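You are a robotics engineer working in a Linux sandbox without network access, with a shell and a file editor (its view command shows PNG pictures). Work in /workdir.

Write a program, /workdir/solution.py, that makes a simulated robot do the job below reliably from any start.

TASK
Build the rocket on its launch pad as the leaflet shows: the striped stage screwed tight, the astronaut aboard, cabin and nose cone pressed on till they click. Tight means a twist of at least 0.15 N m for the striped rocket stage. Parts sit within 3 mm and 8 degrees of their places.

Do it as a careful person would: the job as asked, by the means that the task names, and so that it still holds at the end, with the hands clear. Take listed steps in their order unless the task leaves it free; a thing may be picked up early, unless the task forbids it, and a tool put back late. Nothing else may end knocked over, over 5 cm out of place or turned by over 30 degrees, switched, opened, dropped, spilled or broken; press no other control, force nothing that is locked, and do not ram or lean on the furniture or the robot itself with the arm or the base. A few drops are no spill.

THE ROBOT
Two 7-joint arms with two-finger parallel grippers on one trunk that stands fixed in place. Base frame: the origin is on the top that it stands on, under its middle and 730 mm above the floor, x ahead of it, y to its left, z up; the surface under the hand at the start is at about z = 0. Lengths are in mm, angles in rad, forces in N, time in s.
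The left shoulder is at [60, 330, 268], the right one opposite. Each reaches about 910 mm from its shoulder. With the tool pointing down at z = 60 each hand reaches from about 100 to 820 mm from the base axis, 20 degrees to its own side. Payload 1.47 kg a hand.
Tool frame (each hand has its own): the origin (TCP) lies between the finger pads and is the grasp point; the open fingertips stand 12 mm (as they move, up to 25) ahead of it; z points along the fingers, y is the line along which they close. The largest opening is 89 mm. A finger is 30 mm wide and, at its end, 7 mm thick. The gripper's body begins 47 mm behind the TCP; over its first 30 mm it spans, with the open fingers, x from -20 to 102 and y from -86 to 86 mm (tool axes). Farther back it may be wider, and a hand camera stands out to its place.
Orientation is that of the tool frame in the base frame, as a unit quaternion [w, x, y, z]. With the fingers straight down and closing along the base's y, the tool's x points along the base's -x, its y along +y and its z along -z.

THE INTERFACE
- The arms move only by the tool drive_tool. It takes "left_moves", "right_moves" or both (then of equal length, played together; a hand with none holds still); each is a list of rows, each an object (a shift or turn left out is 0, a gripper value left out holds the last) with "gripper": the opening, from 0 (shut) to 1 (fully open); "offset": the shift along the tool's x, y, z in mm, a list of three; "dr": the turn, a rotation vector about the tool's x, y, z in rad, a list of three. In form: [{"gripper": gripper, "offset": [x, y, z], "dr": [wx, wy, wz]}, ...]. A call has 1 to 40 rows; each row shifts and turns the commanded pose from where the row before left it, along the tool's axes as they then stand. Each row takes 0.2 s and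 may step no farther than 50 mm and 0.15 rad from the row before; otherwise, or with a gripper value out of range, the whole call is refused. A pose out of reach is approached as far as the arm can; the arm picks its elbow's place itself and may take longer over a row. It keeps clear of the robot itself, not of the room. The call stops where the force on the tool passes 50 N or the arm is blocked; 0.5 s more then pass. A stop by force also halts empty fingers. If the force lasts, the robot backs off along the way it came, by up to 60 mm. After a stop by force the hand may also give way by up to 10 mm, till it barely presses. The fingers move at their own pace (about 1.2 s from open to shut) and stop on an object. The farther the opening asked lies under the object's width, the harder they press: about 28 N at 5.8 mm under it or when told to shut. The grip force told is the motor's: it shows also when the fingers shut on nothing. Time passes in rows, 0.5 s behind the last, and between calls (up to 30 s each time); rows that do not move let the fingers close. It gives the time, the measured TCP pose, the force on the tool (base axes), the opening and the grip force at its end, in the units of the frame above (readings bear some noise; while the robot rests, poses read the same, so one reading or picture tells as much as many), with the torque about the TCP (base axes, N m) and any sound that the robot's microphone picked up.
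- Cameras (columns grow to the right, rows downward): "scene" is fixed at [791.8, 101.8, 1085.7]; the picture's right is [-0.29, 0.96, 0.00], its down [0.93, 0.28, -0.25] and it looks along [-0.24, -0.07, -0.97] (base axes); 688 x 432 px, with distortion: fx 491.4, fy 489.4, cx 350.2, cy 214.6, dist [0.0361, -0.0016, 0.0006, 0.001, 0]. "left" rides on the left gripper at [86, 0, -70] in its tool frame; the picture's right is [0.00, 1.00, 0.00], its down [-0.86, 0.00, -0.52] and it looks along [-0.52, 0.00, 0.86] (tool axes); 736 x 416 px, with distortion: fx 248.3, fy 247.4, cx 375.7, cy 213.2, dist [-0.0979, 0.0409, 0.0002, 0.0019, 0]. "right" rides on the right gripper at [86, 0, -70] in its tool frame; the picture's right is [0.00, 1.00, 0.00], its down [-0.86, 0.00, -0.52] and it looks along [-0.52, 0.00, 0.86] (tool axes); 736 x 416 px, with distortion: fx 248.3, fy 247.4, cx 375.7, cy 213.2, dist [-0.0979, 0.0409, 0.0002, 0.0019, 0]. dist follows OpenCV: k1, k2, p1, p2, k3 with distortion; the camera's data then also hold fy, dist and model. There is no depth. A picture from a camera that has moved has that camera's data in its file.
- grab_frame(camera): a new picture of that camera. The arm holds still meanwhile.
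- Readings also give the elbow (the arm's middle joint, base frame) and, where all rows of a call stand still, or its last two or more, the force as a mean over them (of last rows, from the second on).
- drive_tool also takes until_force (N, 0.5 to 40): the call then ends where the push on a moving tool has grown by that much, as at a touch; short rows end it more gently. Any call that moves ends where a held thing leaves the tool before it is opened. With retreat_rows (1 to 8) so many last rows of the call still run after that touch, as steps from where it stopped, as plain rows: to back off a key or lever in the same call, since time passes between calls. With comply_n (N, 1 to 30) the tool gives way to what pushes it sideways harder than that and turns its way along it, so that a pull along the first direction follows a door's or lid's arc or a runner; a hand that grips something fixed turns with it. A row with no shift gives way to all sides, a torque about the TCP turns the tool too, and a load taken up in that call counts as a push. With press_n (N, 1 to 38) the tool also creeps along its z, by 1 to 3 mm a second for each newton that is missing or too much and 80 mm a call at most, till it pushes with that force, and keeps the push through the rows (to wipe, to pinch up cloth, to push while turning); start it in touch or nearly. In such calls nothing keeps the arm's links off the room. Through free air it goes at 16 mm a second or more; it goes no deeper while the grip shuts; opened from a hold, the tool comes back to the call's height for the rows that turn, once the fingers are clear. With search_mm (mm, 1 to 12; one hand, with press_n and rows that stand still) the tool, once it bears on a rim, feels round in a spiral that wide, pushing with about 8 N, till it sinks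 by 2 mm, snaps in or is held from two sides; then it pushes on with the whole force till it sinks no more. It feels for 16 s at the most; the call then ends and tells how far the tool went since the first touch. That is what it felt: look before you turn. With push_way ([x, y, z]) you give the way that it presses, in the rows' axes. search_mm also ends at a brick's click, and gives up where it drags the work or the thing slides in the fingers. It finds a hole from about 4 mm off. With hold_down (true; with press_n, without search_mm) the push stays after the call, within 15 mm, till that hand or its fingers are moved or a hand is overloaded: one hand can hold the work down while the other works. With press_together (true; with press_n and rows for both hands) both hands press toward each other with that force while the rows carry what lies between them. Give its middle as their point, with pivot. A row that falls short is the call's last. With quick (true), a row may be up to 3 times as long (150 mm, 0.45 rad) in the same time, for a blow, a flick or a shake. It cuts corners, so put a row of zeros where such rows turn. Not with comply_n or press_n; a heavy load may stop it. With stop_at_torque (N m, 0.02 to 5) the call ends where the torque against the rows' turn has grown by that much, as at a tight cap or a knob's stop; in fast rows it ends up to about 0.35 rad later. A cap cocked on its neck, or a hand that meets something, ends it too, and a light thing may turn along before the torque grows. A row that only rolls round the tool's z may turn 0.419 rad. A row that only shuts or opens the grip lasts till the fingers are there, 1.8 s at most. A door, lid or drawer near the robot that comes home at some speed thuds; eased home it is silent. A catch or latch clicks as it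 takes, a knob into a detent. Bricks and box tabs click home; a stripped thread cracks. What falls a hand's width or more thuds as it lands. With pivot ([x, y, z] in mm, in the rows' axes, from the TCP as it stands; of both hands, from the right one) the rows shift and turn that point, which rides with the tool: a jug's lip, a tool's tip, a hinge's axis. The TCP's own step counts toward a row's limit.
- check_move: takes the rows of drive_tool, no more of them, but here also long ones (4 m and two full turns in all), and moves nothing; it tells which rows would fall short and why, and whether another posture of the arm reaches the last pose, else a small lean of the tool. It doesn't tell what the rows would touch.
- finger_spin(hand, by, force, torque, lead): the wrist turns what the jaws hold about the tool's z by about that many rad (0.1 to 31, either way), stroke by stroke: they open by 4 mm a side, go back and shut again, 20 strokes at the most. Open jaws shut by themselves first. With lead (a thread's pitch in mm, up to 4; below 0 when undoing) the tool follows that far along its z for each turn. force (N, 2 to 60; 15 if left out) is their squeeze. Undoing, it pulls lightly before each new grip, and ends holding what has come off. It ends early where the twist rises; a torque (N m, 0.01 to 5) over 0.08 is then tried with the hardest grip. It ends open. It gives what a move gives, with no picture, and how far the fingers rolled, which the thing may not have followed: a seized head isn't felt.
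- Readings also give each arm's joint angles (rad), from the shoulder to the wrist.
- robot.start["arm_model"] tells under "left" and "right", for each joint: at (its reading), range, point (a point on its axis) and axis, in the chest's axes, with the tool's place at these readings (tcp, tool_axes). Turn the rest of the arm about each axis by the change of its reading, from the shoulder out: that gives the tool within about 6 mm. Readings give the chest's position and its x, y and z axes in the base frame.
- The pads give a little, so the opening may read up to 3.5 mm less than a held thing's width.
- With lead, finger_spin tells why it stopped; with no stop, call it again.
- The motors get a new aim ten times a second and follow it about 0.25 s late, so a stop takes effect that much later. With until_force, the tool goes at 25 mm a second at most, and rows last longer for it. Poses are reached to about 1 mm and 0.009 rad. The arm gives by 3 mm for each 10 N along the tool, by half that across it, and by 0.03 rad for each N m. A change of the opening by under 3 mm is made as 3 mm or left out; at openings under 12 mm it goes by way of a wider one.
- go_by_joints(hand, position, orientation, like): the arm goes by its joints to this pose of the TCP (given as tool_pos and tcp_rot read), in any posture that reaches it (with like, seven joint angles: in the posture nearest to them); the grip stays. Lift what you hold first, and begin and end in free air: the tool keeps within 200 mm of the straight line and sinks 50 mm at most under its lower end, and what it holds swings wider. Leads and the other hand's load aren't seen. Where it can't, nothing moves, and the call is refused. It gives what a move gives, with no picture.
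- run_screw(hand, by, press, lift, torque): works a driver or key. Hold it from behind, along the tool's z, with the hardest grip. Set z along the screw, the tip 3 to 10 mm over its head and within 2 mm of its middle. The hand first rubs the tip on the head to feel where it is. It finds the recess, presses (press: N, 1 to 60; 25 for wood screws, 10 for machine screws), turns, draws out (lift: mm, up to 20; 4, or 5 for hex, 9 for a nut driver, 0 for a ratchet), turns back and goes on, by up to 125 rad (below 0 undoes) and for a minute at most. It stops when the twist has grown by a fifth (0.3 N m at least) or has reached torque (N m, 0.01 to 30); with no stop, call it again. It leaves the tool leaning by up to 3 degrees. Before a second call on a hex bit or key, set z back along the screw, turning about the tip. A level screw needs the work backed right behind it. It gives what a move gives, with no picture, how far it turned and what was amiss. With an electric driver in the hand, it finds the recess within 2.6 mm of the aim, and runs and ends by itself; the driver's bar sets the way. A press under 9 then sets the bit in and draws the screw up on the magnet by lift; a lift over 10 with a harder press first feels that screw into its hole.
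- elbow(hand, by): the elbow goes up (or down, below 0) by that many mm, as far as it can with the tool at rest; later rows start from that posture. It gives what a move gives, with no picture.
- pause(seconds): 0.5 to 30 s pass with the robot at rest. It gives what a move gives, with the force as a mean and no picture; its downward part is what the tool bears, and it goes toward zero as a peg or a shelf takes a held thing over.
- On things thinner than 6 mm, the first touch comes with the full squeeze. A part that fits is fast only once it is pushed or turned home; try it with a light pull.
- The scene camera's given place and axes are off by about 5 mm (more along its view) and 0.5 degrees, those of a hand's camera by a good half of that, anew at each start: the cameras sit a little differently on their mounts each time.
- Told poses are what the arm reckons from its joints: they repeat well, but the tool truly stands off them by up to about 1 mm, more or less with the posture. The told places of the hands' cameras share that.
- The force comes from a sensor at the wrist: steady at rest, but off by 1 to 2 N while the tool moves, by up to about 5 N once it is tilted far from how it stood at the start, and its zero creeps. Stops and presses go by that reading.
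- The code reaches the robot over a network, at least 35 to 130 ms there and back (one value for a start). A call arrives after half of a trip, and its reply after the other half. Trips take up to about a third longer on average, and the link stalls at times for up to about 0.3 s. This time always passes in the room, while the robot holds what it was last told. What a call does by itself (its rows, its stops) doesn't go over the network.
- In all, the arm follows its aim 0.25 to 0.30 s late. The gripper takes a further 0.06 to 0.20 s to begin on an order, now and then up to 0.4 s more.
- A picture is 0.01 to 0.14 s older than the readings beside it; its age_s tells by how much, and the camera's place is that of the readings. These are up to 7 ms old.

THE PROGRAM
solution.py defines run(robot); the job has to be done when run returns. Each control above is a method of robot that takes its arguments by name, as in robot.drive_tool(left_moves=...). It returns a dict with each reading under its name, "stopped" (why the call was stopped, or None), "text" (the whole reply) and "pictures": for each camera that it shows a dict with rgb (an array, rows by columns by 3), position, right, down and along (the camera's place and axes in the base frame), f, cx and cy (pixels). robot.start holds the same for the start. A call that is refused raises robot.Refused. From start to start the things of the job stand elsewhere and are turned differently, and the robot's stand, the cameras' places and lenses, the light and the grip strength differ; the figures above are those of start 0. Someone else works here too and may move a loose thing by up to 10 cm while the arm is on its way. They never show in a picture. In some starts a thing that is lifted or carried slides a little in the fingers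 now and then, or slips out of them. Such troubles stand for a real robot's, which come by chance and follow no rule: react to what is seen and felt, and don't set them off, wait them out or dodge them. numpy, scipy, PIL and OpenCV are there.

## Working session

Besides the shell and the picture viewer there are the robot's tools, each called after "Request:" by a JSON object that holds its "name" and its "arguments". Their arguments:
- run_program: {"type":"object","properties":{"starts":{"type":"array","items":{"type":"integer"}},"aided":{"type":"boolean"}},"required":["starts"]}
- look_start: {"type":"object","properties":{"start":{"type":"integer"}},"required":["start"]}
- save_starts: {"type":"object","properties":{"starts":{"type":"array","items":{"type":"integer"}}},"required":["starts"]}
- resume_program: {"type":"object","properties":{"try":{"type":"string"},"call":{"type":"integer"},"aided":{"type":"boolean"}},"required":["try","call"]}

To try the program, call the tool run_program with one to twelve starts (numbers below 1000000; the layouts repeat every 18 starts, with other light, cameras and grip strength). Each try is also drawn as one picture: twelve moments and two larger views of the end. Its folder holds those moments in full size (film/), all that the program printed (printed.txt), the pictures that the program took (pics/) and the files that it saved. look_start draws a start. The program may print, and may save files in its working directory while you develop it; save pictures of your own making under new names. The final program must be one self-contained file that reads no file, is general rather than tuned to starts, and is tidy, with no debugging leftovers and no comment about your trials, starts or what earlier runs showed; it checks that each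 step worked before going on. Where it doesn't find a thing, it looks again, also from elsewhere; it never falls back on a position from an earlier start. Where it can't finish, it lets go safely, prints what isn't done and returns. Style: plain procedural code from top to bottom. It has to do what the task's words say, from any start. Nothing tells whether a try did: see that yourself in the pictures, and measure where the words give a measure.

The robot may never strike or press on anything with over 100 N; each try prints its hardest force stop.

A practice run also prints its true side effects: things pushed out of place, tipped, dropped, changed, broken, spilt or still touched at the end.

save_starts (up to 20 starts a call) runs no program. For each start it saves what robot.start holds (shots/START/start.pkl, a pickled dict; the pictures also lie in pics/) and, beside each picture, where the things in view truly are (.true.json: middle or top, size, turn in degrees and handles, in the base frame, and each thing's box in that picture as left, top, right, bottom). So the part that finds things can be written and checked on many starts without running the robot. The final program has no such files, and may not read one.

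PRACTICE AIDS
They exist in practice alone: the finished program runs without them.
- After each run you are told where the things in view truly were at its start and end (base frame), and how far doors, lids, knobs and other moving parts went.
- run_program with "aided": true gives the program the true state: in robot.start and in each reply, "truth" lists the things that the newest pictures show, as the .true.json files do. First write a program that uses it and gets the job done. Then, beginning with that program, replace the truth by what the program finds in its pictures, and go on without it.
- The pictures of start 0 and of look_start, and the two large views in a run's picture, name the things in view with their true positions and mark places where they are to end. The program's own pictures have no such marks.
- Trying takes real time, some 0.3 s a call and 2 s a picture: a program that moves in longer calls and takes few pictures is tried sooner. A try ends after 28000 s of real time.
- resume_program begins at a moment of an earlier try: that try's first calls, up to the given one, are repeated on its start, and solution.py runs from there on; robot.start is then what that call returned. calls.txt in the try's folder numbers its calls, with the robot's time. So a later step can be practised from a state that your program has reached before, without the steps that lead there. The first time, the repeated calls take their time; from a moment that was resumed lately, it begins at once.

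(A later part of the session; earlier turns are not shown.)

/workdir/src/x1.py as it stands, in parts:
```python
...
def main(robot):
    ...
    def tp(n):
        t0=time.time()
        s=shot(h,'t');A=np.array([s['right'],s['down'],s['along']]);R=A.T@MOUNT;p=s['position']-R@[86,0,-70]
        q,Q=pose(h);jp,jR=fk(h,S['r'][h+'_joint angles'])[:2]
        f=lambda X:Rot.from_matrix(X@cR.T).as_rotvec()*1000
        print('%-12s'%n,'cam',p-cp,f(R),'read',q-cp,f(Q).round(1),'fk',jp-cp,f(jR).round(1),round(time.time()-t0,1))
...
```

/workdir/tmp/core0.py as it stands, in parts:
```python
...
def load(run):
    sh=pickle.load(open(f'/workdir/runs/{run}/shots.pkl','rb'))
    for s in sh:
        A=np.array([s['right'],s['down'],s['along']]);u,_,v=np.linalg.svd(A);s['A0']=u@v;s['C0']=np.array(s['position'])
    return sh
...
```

View /workdir/tmp/a.png

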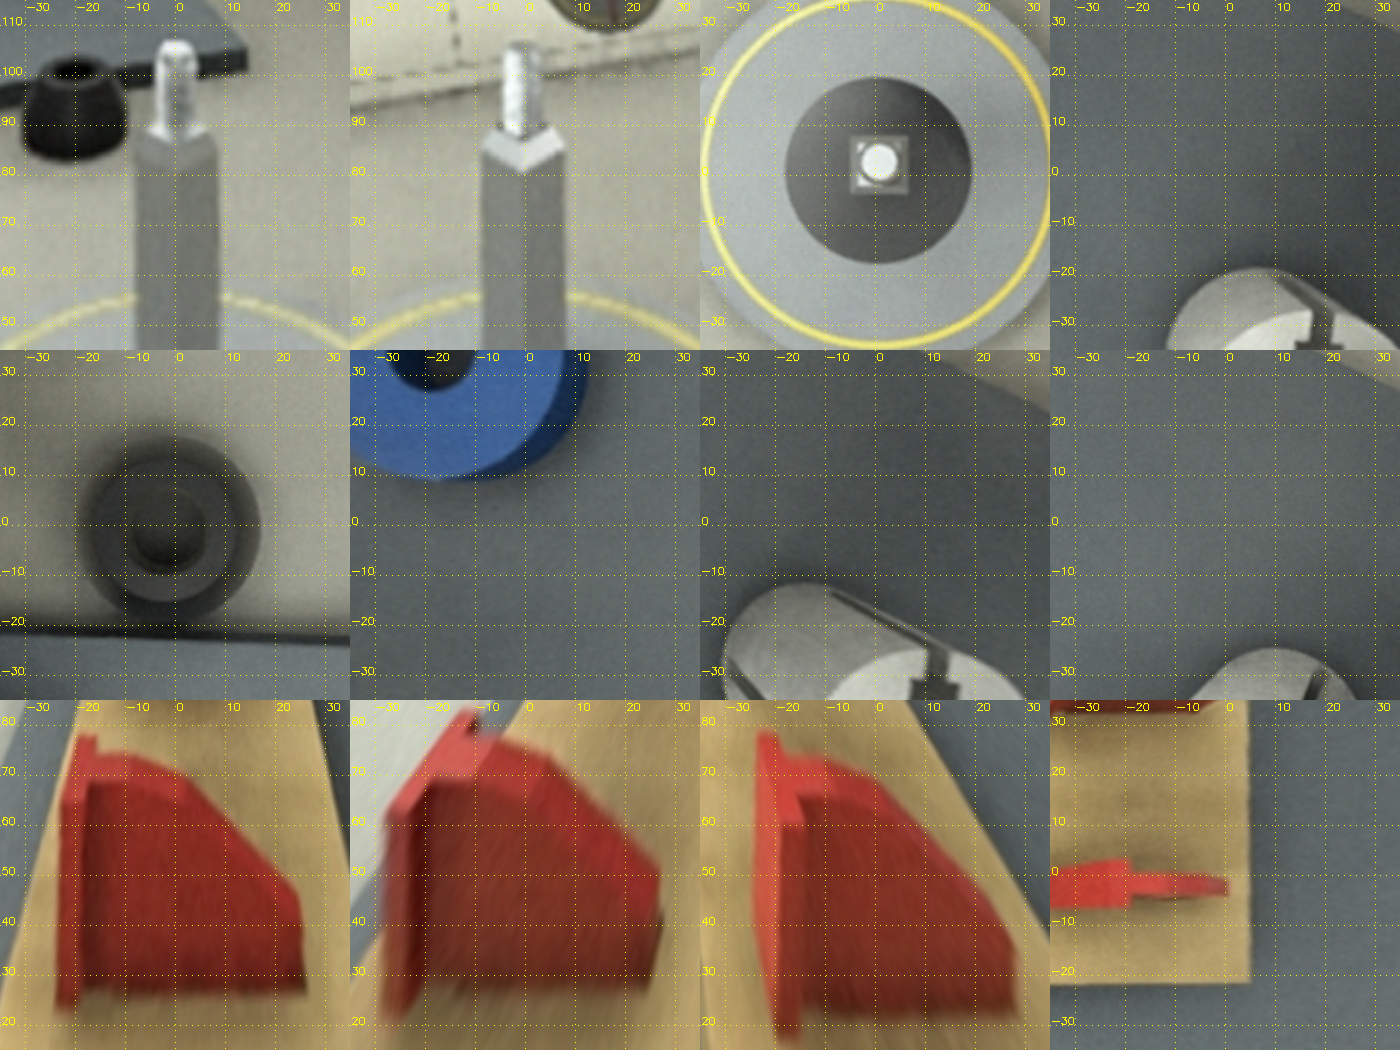

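```bash
cd /workdir; cat > src/a_head.py <<'E'
"""Builds the toy rocket on its launch pad with two arms.

Lengths are in mm, angles in rad, forces in N. A pose is a 4 x 4 matrix. Every part is found by
fitting its known shape to the edges in pictures of the hand cameras: where it lies, how it sits
in the fingers and where it has come to rest on the rocket.
"""
import itertools

import cv2
import numpy as np
from scipy.spatial.transform import Rotation

X, Y, Z = np.eye(3)
HANDS = ("left", "right")


# ------------------------------------------------------------------------------------ geometry

def unit(v):
    v = np.asarray(v, float)
    return v / (np.linalg.norm(v, axis=-1, keepdims=True) + 1e-12)


def turn(vector):
    """Rotation matrix of a rotation vector."""
    return cv2.Rodrigues(np.asarray(vector, float))[0]


def turn_vector(matrix):
    return Rotation.from_matrix(matrix).as_rotvec()


def frame(origin=(0, 0, 0), axes=np.eye(3)):
    pose = np.eye(4)
    pose[:3, :3], pose[:3, 3] = axes, origin
    return pose


def shift(x=0.0, y=0.0, z=0.0):
    return frame((x, y, z))


def spin(angle, axis=Z):
    return frame(axes=turn(angle * axis))


def inverse(pose):
    return frame(-pose[:3, :3].T @ pose[:3, 3], pose[:3, :3].T)


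def carry(pose, points):
    return points @ pose[:3, :3].T + pose[:3, 3]


def angle_between(a, b):
    return float(np.arccos(np.clip(unit(a) @ unit(b), -1, 1)))


def swing(a, b):
    """The smallest rotation that takes direction a to direction b."""
    normal = np.cross(unit(a), unit(b))
    if np.linalg.norm(normal) < 1e-9:
        normal = np.cross(a, X if abs(a[0]) < 0.9 else Y)
    return turn(unit(normal) * angle_between(a, b))


def wrap(angle, period=2 * np.pi):
    return (angle + period / 2) % period - period / 2


def heading(vector):
    return float(np.arctan2(vector[1], vector[0]))


def level(angle):
    """The horizontal direction with this heading."""
    return np.array([np.cos(angle), np.sin(angle), 0.0])


def moved(pose, step, about):
    """The pose shifted by step[:3] and turned by the rotation vector step[3:] about a point."""
    rotation = turn(step[3:])
    return frame(about + step[:3] - rotation @ about, rotation) @ pose

E
cat > src/b_shapes.py <<'E'

# -------------------------------------------------------------------------------------- shapes

def section(polygons):
    """A table of the depth (below 0: distance) of points in a plane figure."""
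    corners = np.vstack(polygons)
    pitch = max(0.25, np.ptp(corners, axis=0).max() / 300)
    low, high = corners.min(0) - 24 * pitch, corners.max(0) + 24 * pitch
    grid = np.stack(np.meshgrid(*[np.arange(a, b, pitch) for a, b in zip(low, high)], indexing="ij"), -1)
    distance, inside = np.full(grid.shape[:2], np.inf), np.zeros(grid.shape[:2], bool)
    for polygon in polygons:
        for a, b in zip(polygon, np.roll(polygon, -1, 0)):
            side, offset = b - a, grid - a
            share = np.clip(offset @ side / (side @ side + 1e-12), 0, 1)
            distance = np.minimum(distance, np.linalg.norm(offset - share[..., None] * side, axis=-1))
            spanned = (a[1] > grid[..., 1]) != (b[1] > grid[..., 1])
            inside ^= spanned & ((offset[..., 0] * side[1] < offset[..., 1] * side[0]) == (side[1] > 0))
    return dict(low=low, pitch=pitch, table=np.where(inside, distance, -distance).astype(np.float32))


def section_depth(figure, u, v):
    i, j = (u - figure["low"][0]) / figure["pitch"], (v - figure["low"][1]) / figure["pitch"]
    rows, columns = figure["table"].shape
    ci, cj = np.clip(i, 0, rows - 1), np.clip(j, 0, columns - 1)
    return figure["table"][(ci + 0.5).astype(int), (cj + 0.5).astype(int)] - np.hypot(i - ci, j - cj) * figure["pitch"]


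def spread(a, b, spacing):
    """Evenly spaced points between a and b."""
    count = max(1, round(np.linalg.norm(b - a) / spacing))
    return a + (np.arange(count)[:, None] + 0.5) / count * (b - a)


def circle(radius, height, spacing):
    count = max(12, round(2 * np.pi * radius / spacing))
    out = np.array([level(a) for a in (np.arange(count) + 0.5) * 2 * np.pi / count])
    return radius * out + height * Z, out


def lathe(corners, spacing=2.5, clear=False):
    """A turned piece. Its outline runs from the bottom up and outside first, as (radius, height,
    colour of the side that begins there); sides without a colour are not looked for."""
    outline = np.array([corner[:2] for corner in corners], float)
    paints = [corner[2] for corner in corners]
    sides = np.roll(outline, -1, 0) - outline
    normals = unit(sides[:, ::-1] * [1, -1])
    piece = dict(edges=[], walls=[], skin=[], clear=clear, cut=False, frame=None)
    for k, (radius, height) in enumerate(outline):
        sharp = normals[k] @ normals[k - 1] < 0.9 or paints[k] != paints[k - 1]
        if radius > 0 and sharp and (paints[k] or paints[k - 1]):
            points, out = circle(radius, height, spacing)
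            piece["edges"].append(np.hstack([points, np.cross(Z, out)]))
        if paints[k]:
            if normals[k, 0] > 0.3:
                piece["walls"] += [[*at, *normals[k]] for at in spread(outline[k], outline[k] + sides[k], spacing)]
            for r, z in spread(outline[k], outline[k] + sides[k], 2.4 * spacing):
                points, out = circle(r, z, 2.8 * spacing)
                piece["skin"] += [(p, normals[k, 0] * o + normals[k, 1] * Z, paints[k]) for p, o in zip(points, out)]
    mirrored = np.vstack([outline, outline[::-1] * [-1, 1]])
    solid = outline[0, 0] == 0 and outline[-1, 0] == 0
    piece["figure"] = section([np.delete(mirrored, [len(outline), -1], 0) if solid else outline])
    piece["corners"] = np.vstack([circle(r, z, max(r, 1) / 4)[0] for r, z in outline])
    return piece


def prism(polygons, low, high, paint, pose=np.eye(4), spacing=2.5, cut=False):
    """A piece of even thickness: counter-clockwise polygons in x and y, from z = low to high."""
    polygons = [np.array(polygon, float) for polygon in polygons]
    piece = dict(edges=[], walls=[], skin=[], clear=False, cut=cut, frame=inverse(pose), span=(low, high),
                 figure=section(polygons))
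    lines, skin = [], []
    for polygon in polygons:
        for a, b in zip(polygon, np.roll(polygon, -1, 0)):
            lines += [(np.r_[a, low], np.r_[b, low]), (np.r_[a, high], np.r_[b, high]), (np.r_[a, low], np.r_[a, high])]
            for at in spread(a, b, 2.4 * spacing):
                skin += [(p, np.cross(unit(np.r_[b - a, 0]), Z)) for p in spread(np.r_[at, low], np.r_[at, high], 2.4 * spacing)]
    corners = np.vstack(polygons)
    for at in itertools.product(*[spread(a, b, 2.4 * spacing)[:, 0] for a, b in zip(corners.min(0)[:, None], corners.max(0)[:, None])]):
        if section_depth(piece["figure"], *np.array(at)) > 1:
            skin += [(np.r_[at, low], -Z), (np.r_[at, high], Z)]
    if paint:
        for a, b in lines:
            points = carry(pose, spread(a, b, spacing))
            piece["edges"].append(np.hstack([points, np.tile(pose[:3, :3] @ unit(b - a), (len(points), 1))]))
        piece["skin"] = [] if cut else [(carry(pose, p), pose[:3, :3] @ n, paint) for p, n in skin]
    piece["corners"] = carry(pose, np.array([a for line in lines for a in line]))
    return piece


def rectangle(x0, x1, y0, y1):
    return [(x0, y0), (x1, y0), (x1, y1), (x0, y1)]


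def piece_depth(piece, points):
    if piece["frame"] is None:
        return section_depth(piece["figure"], np.hypot(points[..., 0], points[..., 1]), points[..., 2])
    local = carry(piece["frame"], points)
    across = section_depth(piece["figure"], local[..., 0], local[..., 1])
    along = np.minimum(local[..., 2] - piece["span"][0], piece["span"][1] - local[..., 2])
    return np.where((across < 0) & (along < 0), -np.hypot(across, along), np.minimum(across, along))


def depth(shape, points, opaque=False):
    """How deep points lie in a shape (below 0: how far outside it)."""
    result = np.full(points.shape[:-1], -np.inf)
    for piece in shape["pieces"]:
        if not (opaque and piece["clear"]):
            inner = piece_depth(piece, points)
            result = np.minimum(result, -inner) if piece["cut"] else np.maximum(result, inner)
    return result


def assemble(*pieces):
    """A shape from pieces, with the edges and the coloured points that lie on its outside."""
    shape = dict(pieces=pieces)
    edges = [np.zeros((0, 6))]
    for piece in pieces:
        for points in piece["edges"]:
            keep = np.ones(len(points), bool)
            for other in pieces:
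                if other is not piece and not piece["cut"]:
                    keep &= piece_depth(other, points[:, :3] * [0.99, 0.99, 1] if other["cut"] else points[:, :3]) < (-0.3 if other["cut"] else 0.3)
            edges.append(points[keep])
    skin = [spot for piece in pieces for spot in piece["skin"]]
    spots, normals = (np.array([spot[k] for spot in skin]).reshape(-1, 3) for k in (0, 1))
    outside = (depth(shape, spots + 0.8 * normals) < 0) & (depth(shape, spots - 0.6 * normals) > 0)
    corners = np.vstack([piece["corners"] for piece in pieces if not piece["cut"]])
    middle = (corners.min(0) + corners.max(0)) / 2
    shape.update(edges=np.vstack(edges), walls=np.array([w for piece in pieces for w in piece["walls"]]).reshape(-1, 4),
                 spots=spots[outside], normals=normals[outside], paints=np.array([spot[2] for spot in skin])[outside],
                 corners=corners, middle=middle, radius=np.linalg.norm(corners - middle, axis=1).max())
    return shape


def outline(shape, eye):
    """Points and directions of a shape's edges, and of its round walls as seen from an eye."""
    r, z, out, up = shape["walls"].T
    cosine = (r - up * (eye[2] - z) / out) / (np.hypot(*eye[:2]) + 1e-9)
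    seen = np.abs(cosine) < 0.98
    parts = [shape["edges"]]
    for sign in (1, -1):
        angle = heading(eye) + sign * np.arccos(cosine[seen])
        c, s = np.cos(angle), np.sin(angle)
        parts.append(np.c_[r[seen] * c, r[seen] * s, z[seen], -up[seen] * c, -up[seen] * s, out[seen]])
    both = np.vstack(parts)
    return both[:, :3], both[:, 3:]


def hidden(points, eye, solids):
    """Which points are hidden from the eye by the solids, given as (shape, pose, least depth)."""
    covered = np.zeros(len(points), bool)
    for shape, pose, least in solids:
        back = inverse(pose)
        local, source = carry(back, points), carry(back, eye)
        rays = unit(source - local)
        closest = ((shape["middle"] - local) * rays).sum(1)
        half = np.sqrt(np.maximum((shape["radius"] + 2) ** 2 - ((shape["middle"] - local) ** 2).sum(1) + closest ** 2, 0))
        near, far = np.maximum(closest - half, 0.8), np.minimum(closest + half, np.linalg.norm(source - local, axis=1))
        hit = np.flatnonzero((far > near) & ~covered)
        if len(hit):
            along = near[hit, None] + (far - near)[hit, None] * np.linspace(0, 1, 36) ** 1.3
            samples = (local[hit, None] + along[..., None] * rays[hit, None]).astype(np.float32)
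            covered[hit] = depth(shape, samples, opaque=True).max(1) > least
    return covered

E
cat > src/d_vision.py <<'E'

# ------------------------------------------------------------------------------------ pictures

def make_view(picture, camera, gap=None):
    """What is kept of a picture. A hand camera's place also tells the tool's pose."""
    u, _, v = np.linalg.svd(np.array([picture["right"], picture["down"], picture["along"]], float).T)
    told = frame(picture["position"], u @ v)
    rgb = cv2.GaussianBlur(np.asarray(picture["rgb"], np.float32), (0, 0), 0.6)
    view = dict(camera=camera, told=told, rgb=rgb, focal=np.array([picture["f"], picture.get("fy", picture["f"])]),
                centre=np.array([picture["cx"], picture["cy"]]), dist=picture.get("dist", np.zeros(5)), blockers=[])
    if camera in HANDS:
        view["tool"] = told @ inverse(CAMERA_MOUNT)
        view["blockers"] = [(FINGER, view["tool"] @ pose, -1.2) for pose in finger_poses(gap)]
    return view


def camera_pose(view):
    return view["told"] @ STATE["mount error"][view["camera"]]


def project(view, points):
    local = carry(inverse(camera_pose(view)), points)
    x, y = (local[..., k] / np.maximum(local[..., 2], 1) for k in (0, 1))
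    k1, k2, p1, p2, k3 = view["dist"]
    square = np.minimum(x * x + y * y, 4)
    radial = 1 + square * (k1 + square * (k2 + square * k3))
    bent = [x * radial + 2 * p1 * x * y + p2 * (square + 2 * x * x), y * radial + p1 * (square + 2 * y * y) + 2 * p2 * x * y]
    return np.stack(bent, -1) * view["focal"] + view["centre"]


def in_picture(view, pixels, margin=3):
    rows, columns = view["rgb"].shape[:2]
    rows -= 14 * (view["camera"] in HANDS)
    return (pixels > margin).all(-1) & (pixels < [columns - margin, rows - margin]).all(-1)


def sample(image, pixels):
    pixels = pixels.astype(np.float32).reshape(len(pixels), -1, 2)
    return cv2.remap(image, pixels[..., 0], pixels[..., 1], cv2.INTER_LINEAR, borderMode=cv2.BORDER_REPLICATE)


def seen_outline(view, shape, pose, others=()):
    """The visible points of a shape's outline, with their directions."""
    eye = camera_pose(view)[:3, 3]
    points, tangents = outline(shape, carry(inverse(pose), eye))
    points, tangents = carry(pose, points), tangents @ pose[:3, :3].T
    keep = in_picture(view, project(view, points)) & (np.abs((unit(eye - points) * tangents).sum(1)) < 0.97)
    points, tangents = points[keep], tangents[keep]
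    keep = ~hidden(points, eye, view["blockers"] + [(shape, pose, 0.3), *others])
    return points[keep], tangents[keep]


def match_edges(view, points, tangents, reach):
    """Looks across the outline for the picture's edges. Gives for each point the pixels that it
    moves across its edge for a mm along x, y and z, the pixels to that edge and its clearness."""
    if len(points) == 0:
        return np.zeros((0, 3)), np.zeros(0), np.zeros(0)
    pixels = project(view, points[:, None] + 0.1 * np.vstack([np.zeros(3), np.eye(3)]))
    slopes = (pixels[:, 1:] - pixels[:, :1]) / 0.1
    along = unit(np.einsum("ni,nij->nj", tangents, slopes))
    across = along[:, ::-1] * [1, -1]
    offsets = np.arange(-reach - 1, reach + 1.1, 0.5)
    line = pixels[:, :1] + offsets[:, None] * across[:, None]
    before, after = (sample(view["rgb"], line + side * along[:, None]) for side in (-0.8, 0.8))
    colour = (before + after) / 2
    change = np.linalg.norm(colour[:, 2:] - colour[:, :-2], axis=2)
    clean = change - 0.6 * np.linalg.norm(after - before, axis=2)[:, 1:-1]
    contrast = np.maximum(clean - 1.0, 0) / (0.035 * colour[:, 1:-1].mean(2) + 3.5)
    peak = (change[:, 1:-1] >= change[:, :-2]) & (change[:, 1:-1] > change[:, 2:])
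    clearness = (contrast / (contrast + 1))[:, 1:-1] * peak
    best = np.argmax(clearness * np.exp(-0.9 * (offsets[2:-2] / reach) ** 2), 1)
    rows = np.arange(len(points))
    a, b, c = (change[rows, best + k] for k in range(3))
    distance = offsets[2:-2][best] + np.clip(0.25 * (a - c) / np.minimum(a - 2 * b + c, -1e-6), -0.25, 0.25)
    return np.einsum("nij,nj->ni", slopes, across), distance, clearness[rows, best]


def edge_rows(view, points, tangents, reach, about):
    """Weighted equations for a step of the outline: its shift, and its turn about a point."""
    slopes, distance, clearness = match_edges(view, points, tangents, reach)
    weight = clearness / (1 + (distance / (0.4 * reach)) ** 2) / (0.4 + 0.25 * reach)
    return np.hstack([slopes, np.cross(points - about, slopes)]) * weight[:, None], distance * weight


def fit(shape, pose, views, reaches=(5, 3, 2, 1.5), slack=(20, 20, 20, 0.5, 0.5, 0.5), axes=np.eye(3), others=()):
    """Moves a shape till its outline lies on the edges in the views. The slack tells how far it
    may be from the given pose, along and about the axes."""
    stiffness = np.kron(np.eye(2), axes.T) / np.array(slack)[:, None]
    gone = np.zeros(6)
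    for reach in reaches:
        seen = [[carry(inverse(pose), points), tangents @ pose[:3, :3]]
                for points, tangents in (seen_outline(view, shape, pose, others) for view in views)]
        for _ in range(2):
            middle = carry(pose, shape["middle"])
            blocks = [edge_rows(view, carry(pose, points), tangents @ pose[:3, :3].T, reach, middle)
                      for view, (points, tangents) in zip(views, seen)] + [(stiffness, -stiffness @ gone)]
            step = np.linalg.lstsq(np.vstack([b[0] for b in blocks]), np.concatenate([b[1] for b in blocks]), rcond=None)[0]
            pose, gone = moved(pose, step, middle), gone + step
    return pose

E
cat > src/c_parts.py <<'E'

CAMERA_MOUNT = frame((86, 0, -70), np.array([[0, 1, 0], [-0.8559, 0, -0.5172], [-0.5172, 0, 0.8559]]).T)
SIDEWAYS = frame(axes=np.array([Y, Z, X]).T)
STATE = {"mount error": {c: np.eye(4) for c in HANDS + ("scene",)}}
FINGER = assemble(prism([[(0, 0), (0, -42), (6, -60), (40, -85), (55, -70), (24, -38), (13, -34), (13, -20), (7, -18), (7, 0)]], -15, 15, None, SIDEWAYS))


def finger_reach(gap):
    """How far the fingertips stand ahead of the TCP at an opening."""
    return float(np.sqrt(55 ** 2 - (gap / 2 - 9) ** 2) - 29.8)


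def finger_poses(gap):
    return [spin(angle) @ shift(0, gap / 2, finger_reach(gap)) for angle in (0, np.pi)]

E
cat > tmp/dev.py <<'E'
import pickle,time,sys
for f in ('a_head','b_shapes','c_parts','d_vision'): exec(compile(open(f'/workdir/src/{f}.py').read(),f,'exec'))
np.set_printoptions(precision=2,suppress=True,linewidth=170)
def load(run):
    sh=pickle.load(open(f'/workdir/runs/{run}/shots.pkl','rb'))
    out=[]
    for s in sh:
        v=make_view(s,s['hand'],s['gap'].get(s['hand']));v['tag']=s['tag'];v['truth']=s.get('truth');v['raw']=s['rgb'];v['gap']=s['gap'].get(s['hand']);out.append(v)
    return out
def truth(v,name):
    return [t for t in v['truth'] if name in t['name']]
def draw(v,things,size=330,half=None,others=(),at=None,label=''):
    shape,pose=things[0]
    c=project(v,carry(pose,shape['middle']) if at is None else np.array(at,float))
    if half is None: half=np.abs(project(v,carry(pose,shape['corners']))-c).max()*1.25
    k=size/(2*half)
    M=np.array([[k,0,size/2-k*c[0]],[0,k,size/2-k*c[1]]])
    im=cv2.warpAffine(np.ascontiguousarray(v['raw'][...,::-1]),M,(size,size),flags=cv2.INTER_CUBIC)
    for shape,pose in things:
        P,T=seen_outline(v,shape,pose,others)
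        if len(P)==0: continue
        g,d,cl=match_edges(v,P,T,2)
        for p,dd,cc in zip(project(v,P)@M[:,:2].T+M[:,2],d,cl):
            cv2.circle(im,(int(p[0]*16),int(p[1]*16)),14,(0,255,0) if abs(dd)<.8 and cc>.3 else (255,0,255),-1,cv2.LINE_AA,4)
    cv2.putText(im,label,(2,12),0,.42,(0,255,255),1)
    return im
def sheet(ims,cols=4,out='/workdir/tmp/a.png'):
    ims=list(ims)
    while len(ims)%cols: ims.append(np.zeros_like(ims[0]))
    cv2.imwrite(out,np.vstack([np.hstack(ims[i:i+cols]) for i in range(0,len(ims),cols)]))
def dimfit(build,par,groups,fixed=(),cams=False,reaches=(5,4,3,2,2,1.5,1.5),slack=(20,20,20,.5,.5,.5),others=(),psl=2.,vsl=.3):
    """groups: list of [pose, views]; par dict"""
    names=[k for k in par if k not in fixed];p0=dict(par)
    for reach in reaches:
        shape=build(**par);pert=[build(**dict(par,**{k:par[k]+.03})) for k in names]
        nv=sum(len(g[1]) for g in groups)
        n=len(names)+6*len(groups)+12+3*nv;Js=[];rs=[];iv=0;rr=[]
        for gi,(pose,views) in enumerate(groups):
            mid=carry(pose,shape['middle'])
            for v in views:
                P,T=seen_outline(v,shape,pose,others);iv+=1
                if len(P)<5: continue
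                g,d,cl=match_edges(v,P,T,reach);w=cl/(1+(d/(.4*reach))**2)/.6;rr.append(d[cl>.3])
                J=np.zeros((len(P),n));eye=carry(inverse(pose),camera_pose(v)[:3,3]);L=carry(inverse(pose),P)
                for k,sp in enumerate(pert):
                    Q,TQ=outline(sp,eye);D=((L[:,None]-Q[None])**2).sum(-1);j=D.argmin(1)
                    dd=Q[j]-L;dd-=TQ[j]*(dd*TQ[j]).sum(1,keepdims=True);dd[np.linalg.norm(dd,axis=1)>.1]=0
                    J[:,k]=((dd@pose[:3,:3].T)*g).sum(1)/.03
                o=len(names)+6*gi;J[:,o:o+6]=np.c_[g,np.cross(P-mid,g)]
                Cp=camera_pose(v);o=len(names)+6*len(groups)+6*(v['camera']=='right')
                J[:,o:o+6]=-np.c_[g@Cp[:3,:3],np.cross(P-Cp[:3,3],g)@Cp[:3,:3]]
                o=n-3*nv+3*(iv-1);J[:,o:o+3]=g
                Js.append(J*w[:,None]);rs.append(d*w)
        sl=np.r_[[psl]*len(names),list(slack)*len(groups),([5,5,5,.01,.01,.01] if cams else [1e-6]*6)*2,[vsl]*(3*nv)]
        Js.append(np.diag(1/sl));rs.append(np.zeros(n))
        x=np.linalg.lstsq(np.vstack(Js),np.concatenate(rs),rcond=None)[0]
        for k,nm in enumerate(names): par[nm]+=x[k]
        for gi,g in enumerate(groups):
            o=len(names)+6*gi;g[0]=moved(g[0],x[o:o+6],carry(g[0],shape['middle']))
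        for i,h in enumerate(HANDS):
            o=len(names)+6*len(groups)+6*i;STATE['mount error'][h]=STATE['mount error'][h]@frame(x[o:o+3],turn(x[o+3:o+6]))
    print({k:round(float(v),2) for k,v in par.items()},'mad px',round(float(np.median(np.abs(np.concatenate(rr)))),3),'view shifts rms',x[n-3*nv:].reshape(-1,3).std(0))
    for pose,_ in groups: print('  pose',pose[:3,3],'axis',pose[:3,2].round(3),'yaw',round(np.degrees(heading(pose[:3,0])),1))
    if cams:
        for h in HANDS: print(h,STATE['mount error'][h][:3,3],turn_vector(STATE['mount error'][h][:3,:3])*1000)
    return build(**par)
E
cat > tmp/t4.py <<'E'
exec(open('/workdir/tmp/dev.py').read())
sh=load('005_start0')
def pad(R=68,zb=12,yo=60,yi=57.5,rd=30,w=6,zs=83,zt=88,rs=4,top=104):
    return assemble(lathe([(0,0,None),(R,0,None),(R,zb,'grey'),(yo,zb,'yellow'),(yi,zb,'grey'),(rd,zb,'dark'),(0,zb,None)],4),
      prism([rectangle(-w,w,-w,w)],zb,zs,'steel'),lathe([(0,zs,None),(rs,zs,None),(rs,zt,'steel'),(rs,top,'steel'),(0,top,None)],1.5))
par=dict(R=68,zb=12,yo=60,yi=57.5,rd=30,w=6,zs=83,zt=88,rs=4,top=104)
vs=sh[:12]+sh[36:48]
G=[[shift(457,16,0)@spin(np.radians(115)),vs[:12]],[shift(457,16,0)@spin(np.radians(115)),vs[12:]]]
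t=time.time()
s=dimfit(pad,par,G,fixed=list(par),cams=True,reaches=(8,6,4,4),slack=(5,5,1,1e-4,1e-4,.1),vsl=.01)
s=dimfit(pad,par,G,fixed=['zt'],cams=True,reaches=(4,3,3,2,2,1.5,1.5),slack=(5,5,1e-3,1e-4,1e-4,.1));print(time.time()-t)
pickle.dump(STATE['mount error'],open('cal0.pkl','wb'))
sheet([draw(vs[i],[(s,G[i//12][0])],450) for i in (0,5,6,7,14,17)],3)
E
cd tmp; python3 t4.py
```

```text
{'R': 68.0, 'zb': 12.0, 'yo': 60.0, 'yi': 57.5, 'rd': 30.0, 'w': 6.0, 'zs': 83.0, 'zt': 88.0, 'rs': 4.0, 'top': 104.0} mad px 0.482 view shifts rms [0. 0. 0.]
  pose [456.29  16.26  -0.17] axis [0. 0. 1.] yaw 115.0
  pose [456.    15.7    0.17] axis [-0.  0.  1.] yaw 115.3
left [1.02 0.62 3.64] [-3.89  3.03  0.07]
right [-1.43 -1.57  0.42] [-4.31  4.77  0.36]
{'R': 67.17, 'zb': 12.35, 'yo': 59.99, 'yi': 57.3, 'rd': 31.25, 'w': 6.03, 'zs': 84.73, 'zt': 88.0, 'rs': 3.33, 'top': 104.8} mad px 0.264 view shifts rms [0.07 0.1  0.1 ]
  pose [456.18  16.27  -0.18] axis [0. 0. 1.] yaw 114.9
  pose [455.87  15.73   0.17] axis [-0. -0.  1.] yaw 114.8
left [0.8  1.96 4.09] [0.96 4.31 1.35]
right [-1.64 -1.77  0.64] [-5.9   5.49  2.45]
14.503437757492065
```

View /workdir/tmp/a.png

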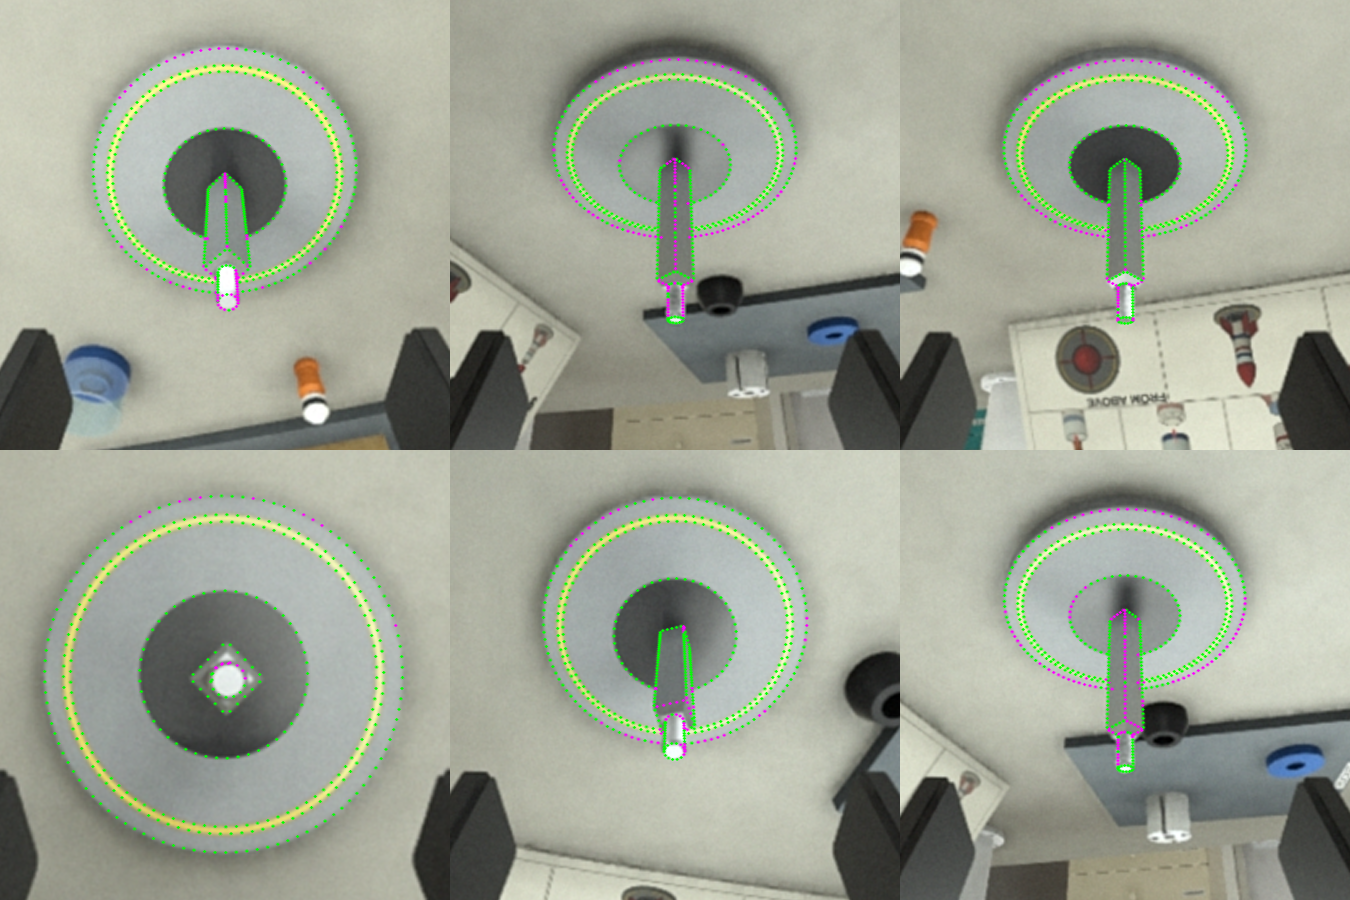

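```bash
cd /workdir/tmp; ls . ../src; cat > t4.py <<'E'
exec(open('/workdir/tmp/dev.py').read())
sh=load('005_start0')
def pad(R,Rt,zc,zb,yo,yi,zy,rd,w,zs,rs,rt,zq,top):
    return assemble(lathe([(0,0,None),(R,0,None),(R,zc,'grey'),(Rt,zb,'grey'),(yo,zy,'yellow'),(yi,zy,'grey'),(rd,zy,'dark'),(0,zy,None)],4),
      prism([rectangle(-w,w,-w,w)],zb,zs,'steel'),lathe([(0,zs,None),(rs,zs,None),(rs,91,None),(rs,91.01,'steel'),(rs,zq,'steel'),(rt,top,'steel'),(0,top,None)],1.5))
par=dict(R=68,Rt=66,zc=10,zb=12,yo=60,yi=57.4,zy=12.2,rd=31.2,w=6,zs=84.5,rs=4,rt=3.2,zq=102.5,top=104.3)
vs=sh[:12]+sh[36:48]
STATE['mount error']=pickle.load(open('cal0.pkl','rb'))
G=[[shift(456.2,16.2,0)@spin(np.radians(115)),vs[:12]],[shift(456,15.8,0)@spin(np.radians(115)),vs[12:]]]
s=dimfit(pad,par,G,fixed=[],cams=True,reaches=(2,2,1.5,1.5,1.5,1.5,1.5),slack=(5,5,1e-3,1e-4,1e-4,.1))
pickle.dump(STATE['mount error'],open('cal0.pkl','wb'))
for i,v in enumerate(sh[:72]):
    nm={'man':'astro','pad':'pad'}.get(v['tag'],v['tag'])
    t=truth(v,nm)
    if v['tag']!='pad': print(i,v['tag'],[(x['centre'],x['yaw']) for x in t][:1],end='; ')
E
python3 t4.py | sed 's/\.0\b//g'
```

```text
.:
a.png
b.png
cal0.pkl
core0.py
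dev.py
kin.py
m0.png
m1.png
m2.png
mont.py
t1.py
t2.py
t3.py
t4.py
tab.py

../src:
a_head.py
b_shapes.py
c_parts.py
d_vision.py
x1.py
xlib.py
{'R': 67.29, 'Rt': 67.25, 'zc': 11.17, 'zb': 11.19, 'yo': 59.93, 'yi': 57.23, 'zy': 12.66, 'rd': 31.21, 'w': 6.02, 'zs': 84.91, 'rs': 3.96, 'rt': 2.94, 'zq': 102.34, 'top': 105.1} mad px 0.234 view shifts rms [0.11 0.12 0.11]
  pose [456.2   16.25  -0.  ] axis [0. 0. 1.] yaw 114.9
  pose [455.87  15.7    0.  ] axis [ 0. -0.  1.] yaw 114.7
left [0.88 2.13 4.28] [ 1.77  4.14 -0.04]
right [-1.59 -1.36  0.55] [-4.73  5.42  1.65]
12 nozzle [([441, -149, 12], -55)]; 13 nozzle [([441, -149, 12], -55)]; 14 nozzle [([441, -149, 12], -55)]; 15 nozzle [([441, -149, 12], -55)]; 16 nozzle [([441, -149, 12], -55)]; 17 nozzle [([444, -108, 12], -80)]; 18 tail [([410, -269, 34], -170)]; 19 tail [([410, -269, 34], -170)]; 20 tail [([410, -269, 34], -170)]; 21 tail [([410, -269, 34], -170)]; 22 tail [([407, -269, 37], -171)]; 23 tail [([410, -260, 38], 163)]; 24 ring [([517, -218, 17], 95)]; 25 ring [([517, -218, 17], 95)]; 26 ring [([517, -218, 17], 95)]; 27 ring [([517, -218, 17], 95)]; 28 ring [([511, -215, 30], 90)]; 29 ring [([544, -220, 17], 74)]; 30 stage [([647, -34, 29], 164)]; 31 stage [([647, -34, 29], 164)]; 32 stage [([647, -34, 29], 164)]; 33 stage [([647, -34, 29], 164)]; 34 stage [([647, -34, 29], 164)]; 35 stage [([647, -34, 29], 164)]; 48 cabin [([592, 122, 20], 91)]; 49 cabin [([592, 122, 20], 91)]; 50 cabin [([592, 122, 20], 91)]; 51 cabin [([592, 122, 20], 91)]; 52 cabin [([592, 122, 20], 91)]; 53 cabin [([592, 122, 20], 91)]; 54 man [([451, 170, 23], -25)]; 55 man [([451, 170, 23], -25)]; 56 man [([451, 170, 23], -25)]; 57 man [([451, 170, 23], -25)]; 58 man [([451, 170, 23], -25)]; 59 man [([451, 170, 23], -25)]; 60 nose [([398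, 404, 31], -147)]; 61 nose [([398, 404, 31], -147)]; 62 nose [([398, 404, 31], -147)]; 63 nose [([398, 404, 31], -147)]; 64 nose [([398, 404, 31], -147)]; 65 nose [([398, 404, 31], -147)]; 66 fin [([587, 275, 43], 85)]; 67 fin [([587, 275, 43], 85)]; 68 fin [([587, 275, 43], 85)]; 69 fin [([587, 275, 43], 85)]; 70 fin [([587, 275, 43], 85)]; 71 fin [([587, 275, 43], 85)]; 
```

```bash
cd /workdir/tmp; cat >> dev.py <<'E'
def plane(v,o,u,w,ur,vr,ppm=5,st=10):
    a=np.arange(ur[0],ur[1],1/ppm);b=np.arange(vr[1],vr[0],-1/ppm)
    m=project(v,np.array(o,float)+a[None,:,None]*np.array(u)+b[:,None,None]*np.array(w)).astype(np.float32)
    im=cv2.remap(np.ascontiguousarray(v['raw'][...,::-1]),m[...,0],m[...,1],cv2.INTER_CUBIC)
    for a in range(int(np.ceil(ur[0]/st))*st,ur[1],st):
        x=int((a-ur[0])*ppm);cv2.putText(im,str(a),(x+1,10),0,.35,(0,255,255),1);im[::8,x]=(0,255,255)
    for b in range(int(np.ceil(vr[0]/st))*st,vr[1],st):
        y=min(int((vr[1]-b)*ppm),len(im)-1);cv2.putText(im,str(b),(1,y-1),0,.35,(0,255,255),1);im[y,::8]=(0,255,255)
    return im
def sideview(v,o,ax=Z,z0=-10):
    d=np.array(o)-camera_pose(v)[:3,3];u=unit(np.cross(d,ax))
    return plane(v,o,u,ax,(-38,38),(z0,z0+76))
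def topview(v,o,yaw=0):
    return plane(v,o,level(np.radians(yaw)),level(np.radians(yaw+90)),(-38,38),(-38,38))
E
cat > t5.py <<'E'
exec(open('/workdir/tmp/dev.py').read())
sh=load('005_start0');s3=None
STATE['mount error']=pickle.load(open('cal0.pkl','rb'))
ax=np.sin(np.radians(115))*level(np.radians(-147))+np.cos(np.radians(115))*Z
ims=[sideview(sh[15],[441,-149,0]),topview(sh[19],[410,-269,56],-170),topview(sh[25],[517,-218,22]),sideview(sh[21],[410,-269,12]),
sideview(sh[33],[647,-34,0]),topview(sh[34],[647,-34,57]),sideview(sh[51],[592,122,0]),topview(sh[52],[592,122,12]),
sideview(sh[57],[451,170,0]),sideview(sh[55],[451,170,0]),sideview(sh[60],np.array([398,404,31])-34.5*ax,ax,-3),sideview(sh[61],np.array([398,404,31])-34.5*ax,ax,-3)]
sheet(ims)
E
python3 t5.py
```

```text
(no output)
```

View /workdir/tmp/a.png

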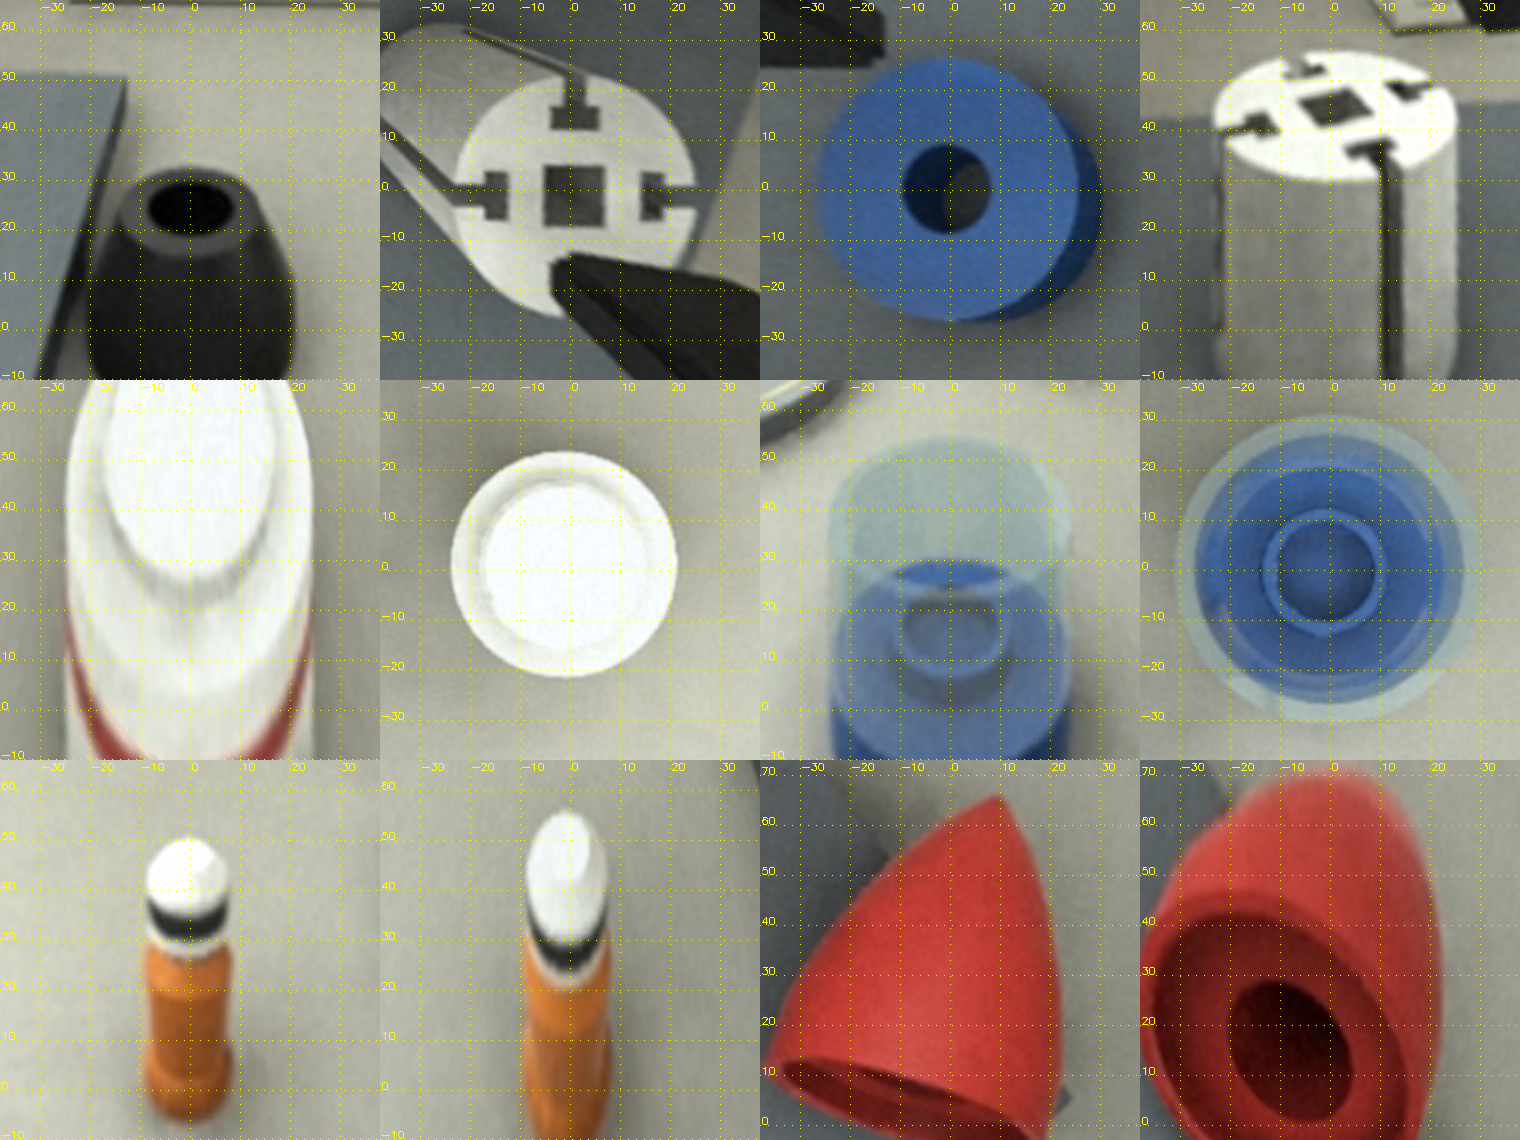

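```bash
cd /workdir/tmp; cat > t6.py <<'E'
exec(open('/workdir/tmp/dev.py').read())
sh=load('005_start0');s4=load('004_start0')
STATE['mount error']=pickle.load(open('cal0.pkl','rb'))
ims=[];UP=(20,20,20,1e-4,1e-4,.3)
def go(build,par,pose,vs,fixed,slack=UP,show=(0,-1),others=()):
    G=[[pose,vs]];print(build.__name__)
    G[0][0]=fit(build(**par),pose,vs,slack=slack,others=others)
    s=dimfit(build,par,G,fixed=fixed,reaches=(3,3,2,2,1.5,1.5,1.5),slack=slack,others=others)
    for i in show: ims.append(draw(vs[i],[(s,G[0][0])],380,others=others))
def nozzle(r0,r1,z1,r2,z2,rt,rh,h):
    return assemble(lathe([(rh,0,'k'),(r0,0,'k'),(r1,z1,'k'),(r2,z2,'k'),(rt,h,'k'),(rh,h,'k')]))
go(nozzle,dict(r0=21,r1=20,z1=6,r2=17,z2=16,rt=14.5,rh=9,h=24),shift(441,-149,0),sh[12:17],['z1','z2','h'],show=(1,3))
def tail(R,h,q,a,b,w,n):
    t=[(a,-w),(b,-w),(b,-n),(R-.1,-n),(R-.1,n),(b,n),(b,w),(a,w)]
    polys=[np.array(t)@turn(k*np.pi/2*Z)[:2,:2] for k in range(4)]+[rectangle(-q,q,-q,q)]
    return assemble(lathe([(0,0,'w'),(R,0,'w'),(R,h,'w'),(0,h,None)]),prism(polys,-.01,h+.01,'w',cut=True))
go(tail,dict(R=24,h=44,q=6.4,a=12.5,b=17.3,w=5,n=2.4),shift(410,-269,12)@spin(np.radians(-170)),sh[18:22],['h'],show=(1,3))
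def ring(R,rh,h): return assemble(lathe([(rh,0,'b'),(R,0,'b'),(R,h,'b'),(rh,h,'b')]))
go(ring,dict(R=26,rh=9,h=10),shift(517,-218,12),sh[24:28],[],show=(3,))
def cabin(R,zb,ri,h,so,si,zs):
    return assemble(lathe([(0,0,None),(R,0,'b'),(R,zb,'b'),(so,zb,'b'),(so,zs,'b'),(si,zs,'b'),(si,zb,'b'),(0,zb,None)]),lathe([(ri,zb,None),(R,zb,'g'),(R,h,'g'),(ri,h,None)],clear=True))
go(cabin,dict(R=24,zb=12,ri=21.5,h=40,so=12,si=9.7,zs=17),shift(592,122,0),sh[48:54],['h'],show=(1,3))
def man(r0,z0,r1,z1,r2,z2,z3,rh,z4,z5,z6,rt,h):
    return assemble(lathe([(0,0,None),(r0,0,'o'),(r0,z0,'o'),(r1,z0+1,'o'),(r1,z1,'o'),(r2,z2,'o'),(r2,z3,'o'),(rh-1,z3+1.5,'w'),(rh,z4,'k'),(rh,z5,'w'),(rh,z6,'w'),(rt,h,'w'),(0,h,None)],1.5))
go(man,dict(r0=9,z0=4,r1=7.5,z1=20,r2=8.8,z2=23,z3=30,rh=8,z4=35,z5=39.5,z6=43,rt=5.5,h=46),shift(451,170,0),sh[54:60],['h','z1'],show=(1,3))
def nose(r0,r1,r2,r3,r4,r5,r6,h,ri,zi,rh):
    return assemble(lathe([(ri,0,'r'),(r0,0,'r'),(r1,10,'r'),(r2,20,'r'),(r3,30,'r'),(r4,40,'r'),(r5,50,'r'),(r6,60,'r'),(1.2,h,'r'),(0,h,None),(0,30,None),(rh,30,None),(rh,zi,'r'),(ri,zi,'r')]))
ax=np.sin(np.radians(115))*level(np.radians(-165))+np.cos(np.radians(115))*Z
par=dict(r0=27.5,r1=27,r2=25.5,r3=22.5,r4=18.5,r5=13.5,r6=7.5,h=69,ri=24.7,zi=8,rh=12)
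p=fit(nose(**par),frame(np.array([398,404,31])-34.5*ax,swing(Z,ax)),sh[60:66],reaches=(16,12,8,8,5))
go(nose,par,p,sh[60:66],[],slack=(20,20,20,.3,.3,.3),show=(0,1))
def fin(t,w,x1,x2,z2,x3,z3,x4,z4,h,hr):
    UPRIGHT=frame(axes=np.array([X,Z,-Y]).T)
    return assemble(prism([[(x1,16),(x4,16),(x4,z4),(x3,z3),(x2,h),(x1,h)]],-t,t,'r',UPRIGHT),prism([rectangle(0,x1,16,hr)],-w,w,'r',UPRIGHT))
R=spin(np.radians(85));rack=(assemble(prism([rectangle(-60,60,-40,40)],0,34,None)),shift(587,275,0)@R,.3)
go(fin,dict(t=2,w=4.5,x1=4,x2=13,z2=60,x3=24,z3=56,x4=45,z4=33,h=60,hr=60),shift(587,275,12.5)@R@shift(-22.5),s4[10:15]+sh[66:72],['z2','h'],slack=(20,20,20,.1,.1,.1),show=(1,2,7),others=[rack])
sheet(ims)
E
python3 t6.py
```

```text
nozzle
{'r0': 20.8, 'r1': 20.86, 'z1': 6.0, 'r2': 17.42, 'z2': 16.0, 'rt': 13.95, 'rh': 8.75, 'h': 24.0} mad px 0.222 view shifts rms [0.1  0.05 0.09]
  pose [ 440.19 -148.97    0.24] axis [-0. -0.  1.] yaw 1.7
tail
{'R': 24.11, 'h': 44.0, 'q': 6.11, 'a': 13.19, 'b': 17.94, 'w': 4.84, 'n': 2.24} mad px 0.289 view shifts rms [0.06 0.15 0.07]
  pose [ 409.47 -268.23   12.46] axis [-0.  0.  1.] yaw -170.4
ring
{'R': 25.97, 'rh': 8.76, 'h': 9.77} mad px 0.256 view shifts rms [0.11 0.1  0.11]
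  pose [ 516.94 -217.98   12.82] axis [ 0. -0.  1.] yaw 4.3
cabin
{'R': 23.91, 'zb': 11.33, 'ri': 20.79, 'h': 40.0, 'so': 11.88, 'si': 9.65, 'zs': 16.2} mad px 0.42 view shifts rms [0.13 0.16 0.11]
  pose [591.33 122.04   0.95] axis [-0. -0.  1.] yaw 3.7
man
{'r0': 8.65, 'z0': 0.03, 'r1': 8.24, 'z1': 20.0, 'r2': 8.72, 'z2': 21.39, 'z3': 31.78, 'rh': 8.15, 'z4': 34.59, 'z5': 39.38, 'z6': 39.52, 'rt': 4.62, 'h': 46.0} mad px 0.34 view shifts rms [0.09 0.06 0.05]
  pose [449.64 169.49   1.12] axis [ 0. -0.  1.] yaw -1.8
nose
{'r0': 27.48, 'r1': 27.69, 'r2': 26.4, 'r3': 23.43, 'r4': 19.47, 'r5': 14.7, 'r6': 8.68, 'h': 69.7, 'ri': 25.02, 'zi': 7.23, 'rh': 12.27} mad px 0.364 view shifts rms [0.1  0.08 0.08]
  pose [428.24 410.33  45.97] axis [-0.89 -0.19 -0.42] yaw -162.4
fin
{'t': 2.05, 'w': 4.54, 'x1': 4.27, 'x2': 11.53, 'z2': 60.0, 'x3': 22.19, 'z3': 55.78, 'x4': 45.06, 'z4': 32.73, 'h': 60.0, 'hr': 60.15} mad px 0.289 view shifts rms [0.09 0.07 0.03]
  pose [584.79 251.67  14.  ] axis [0.   0.03 1.  ] yaw 85.5
```

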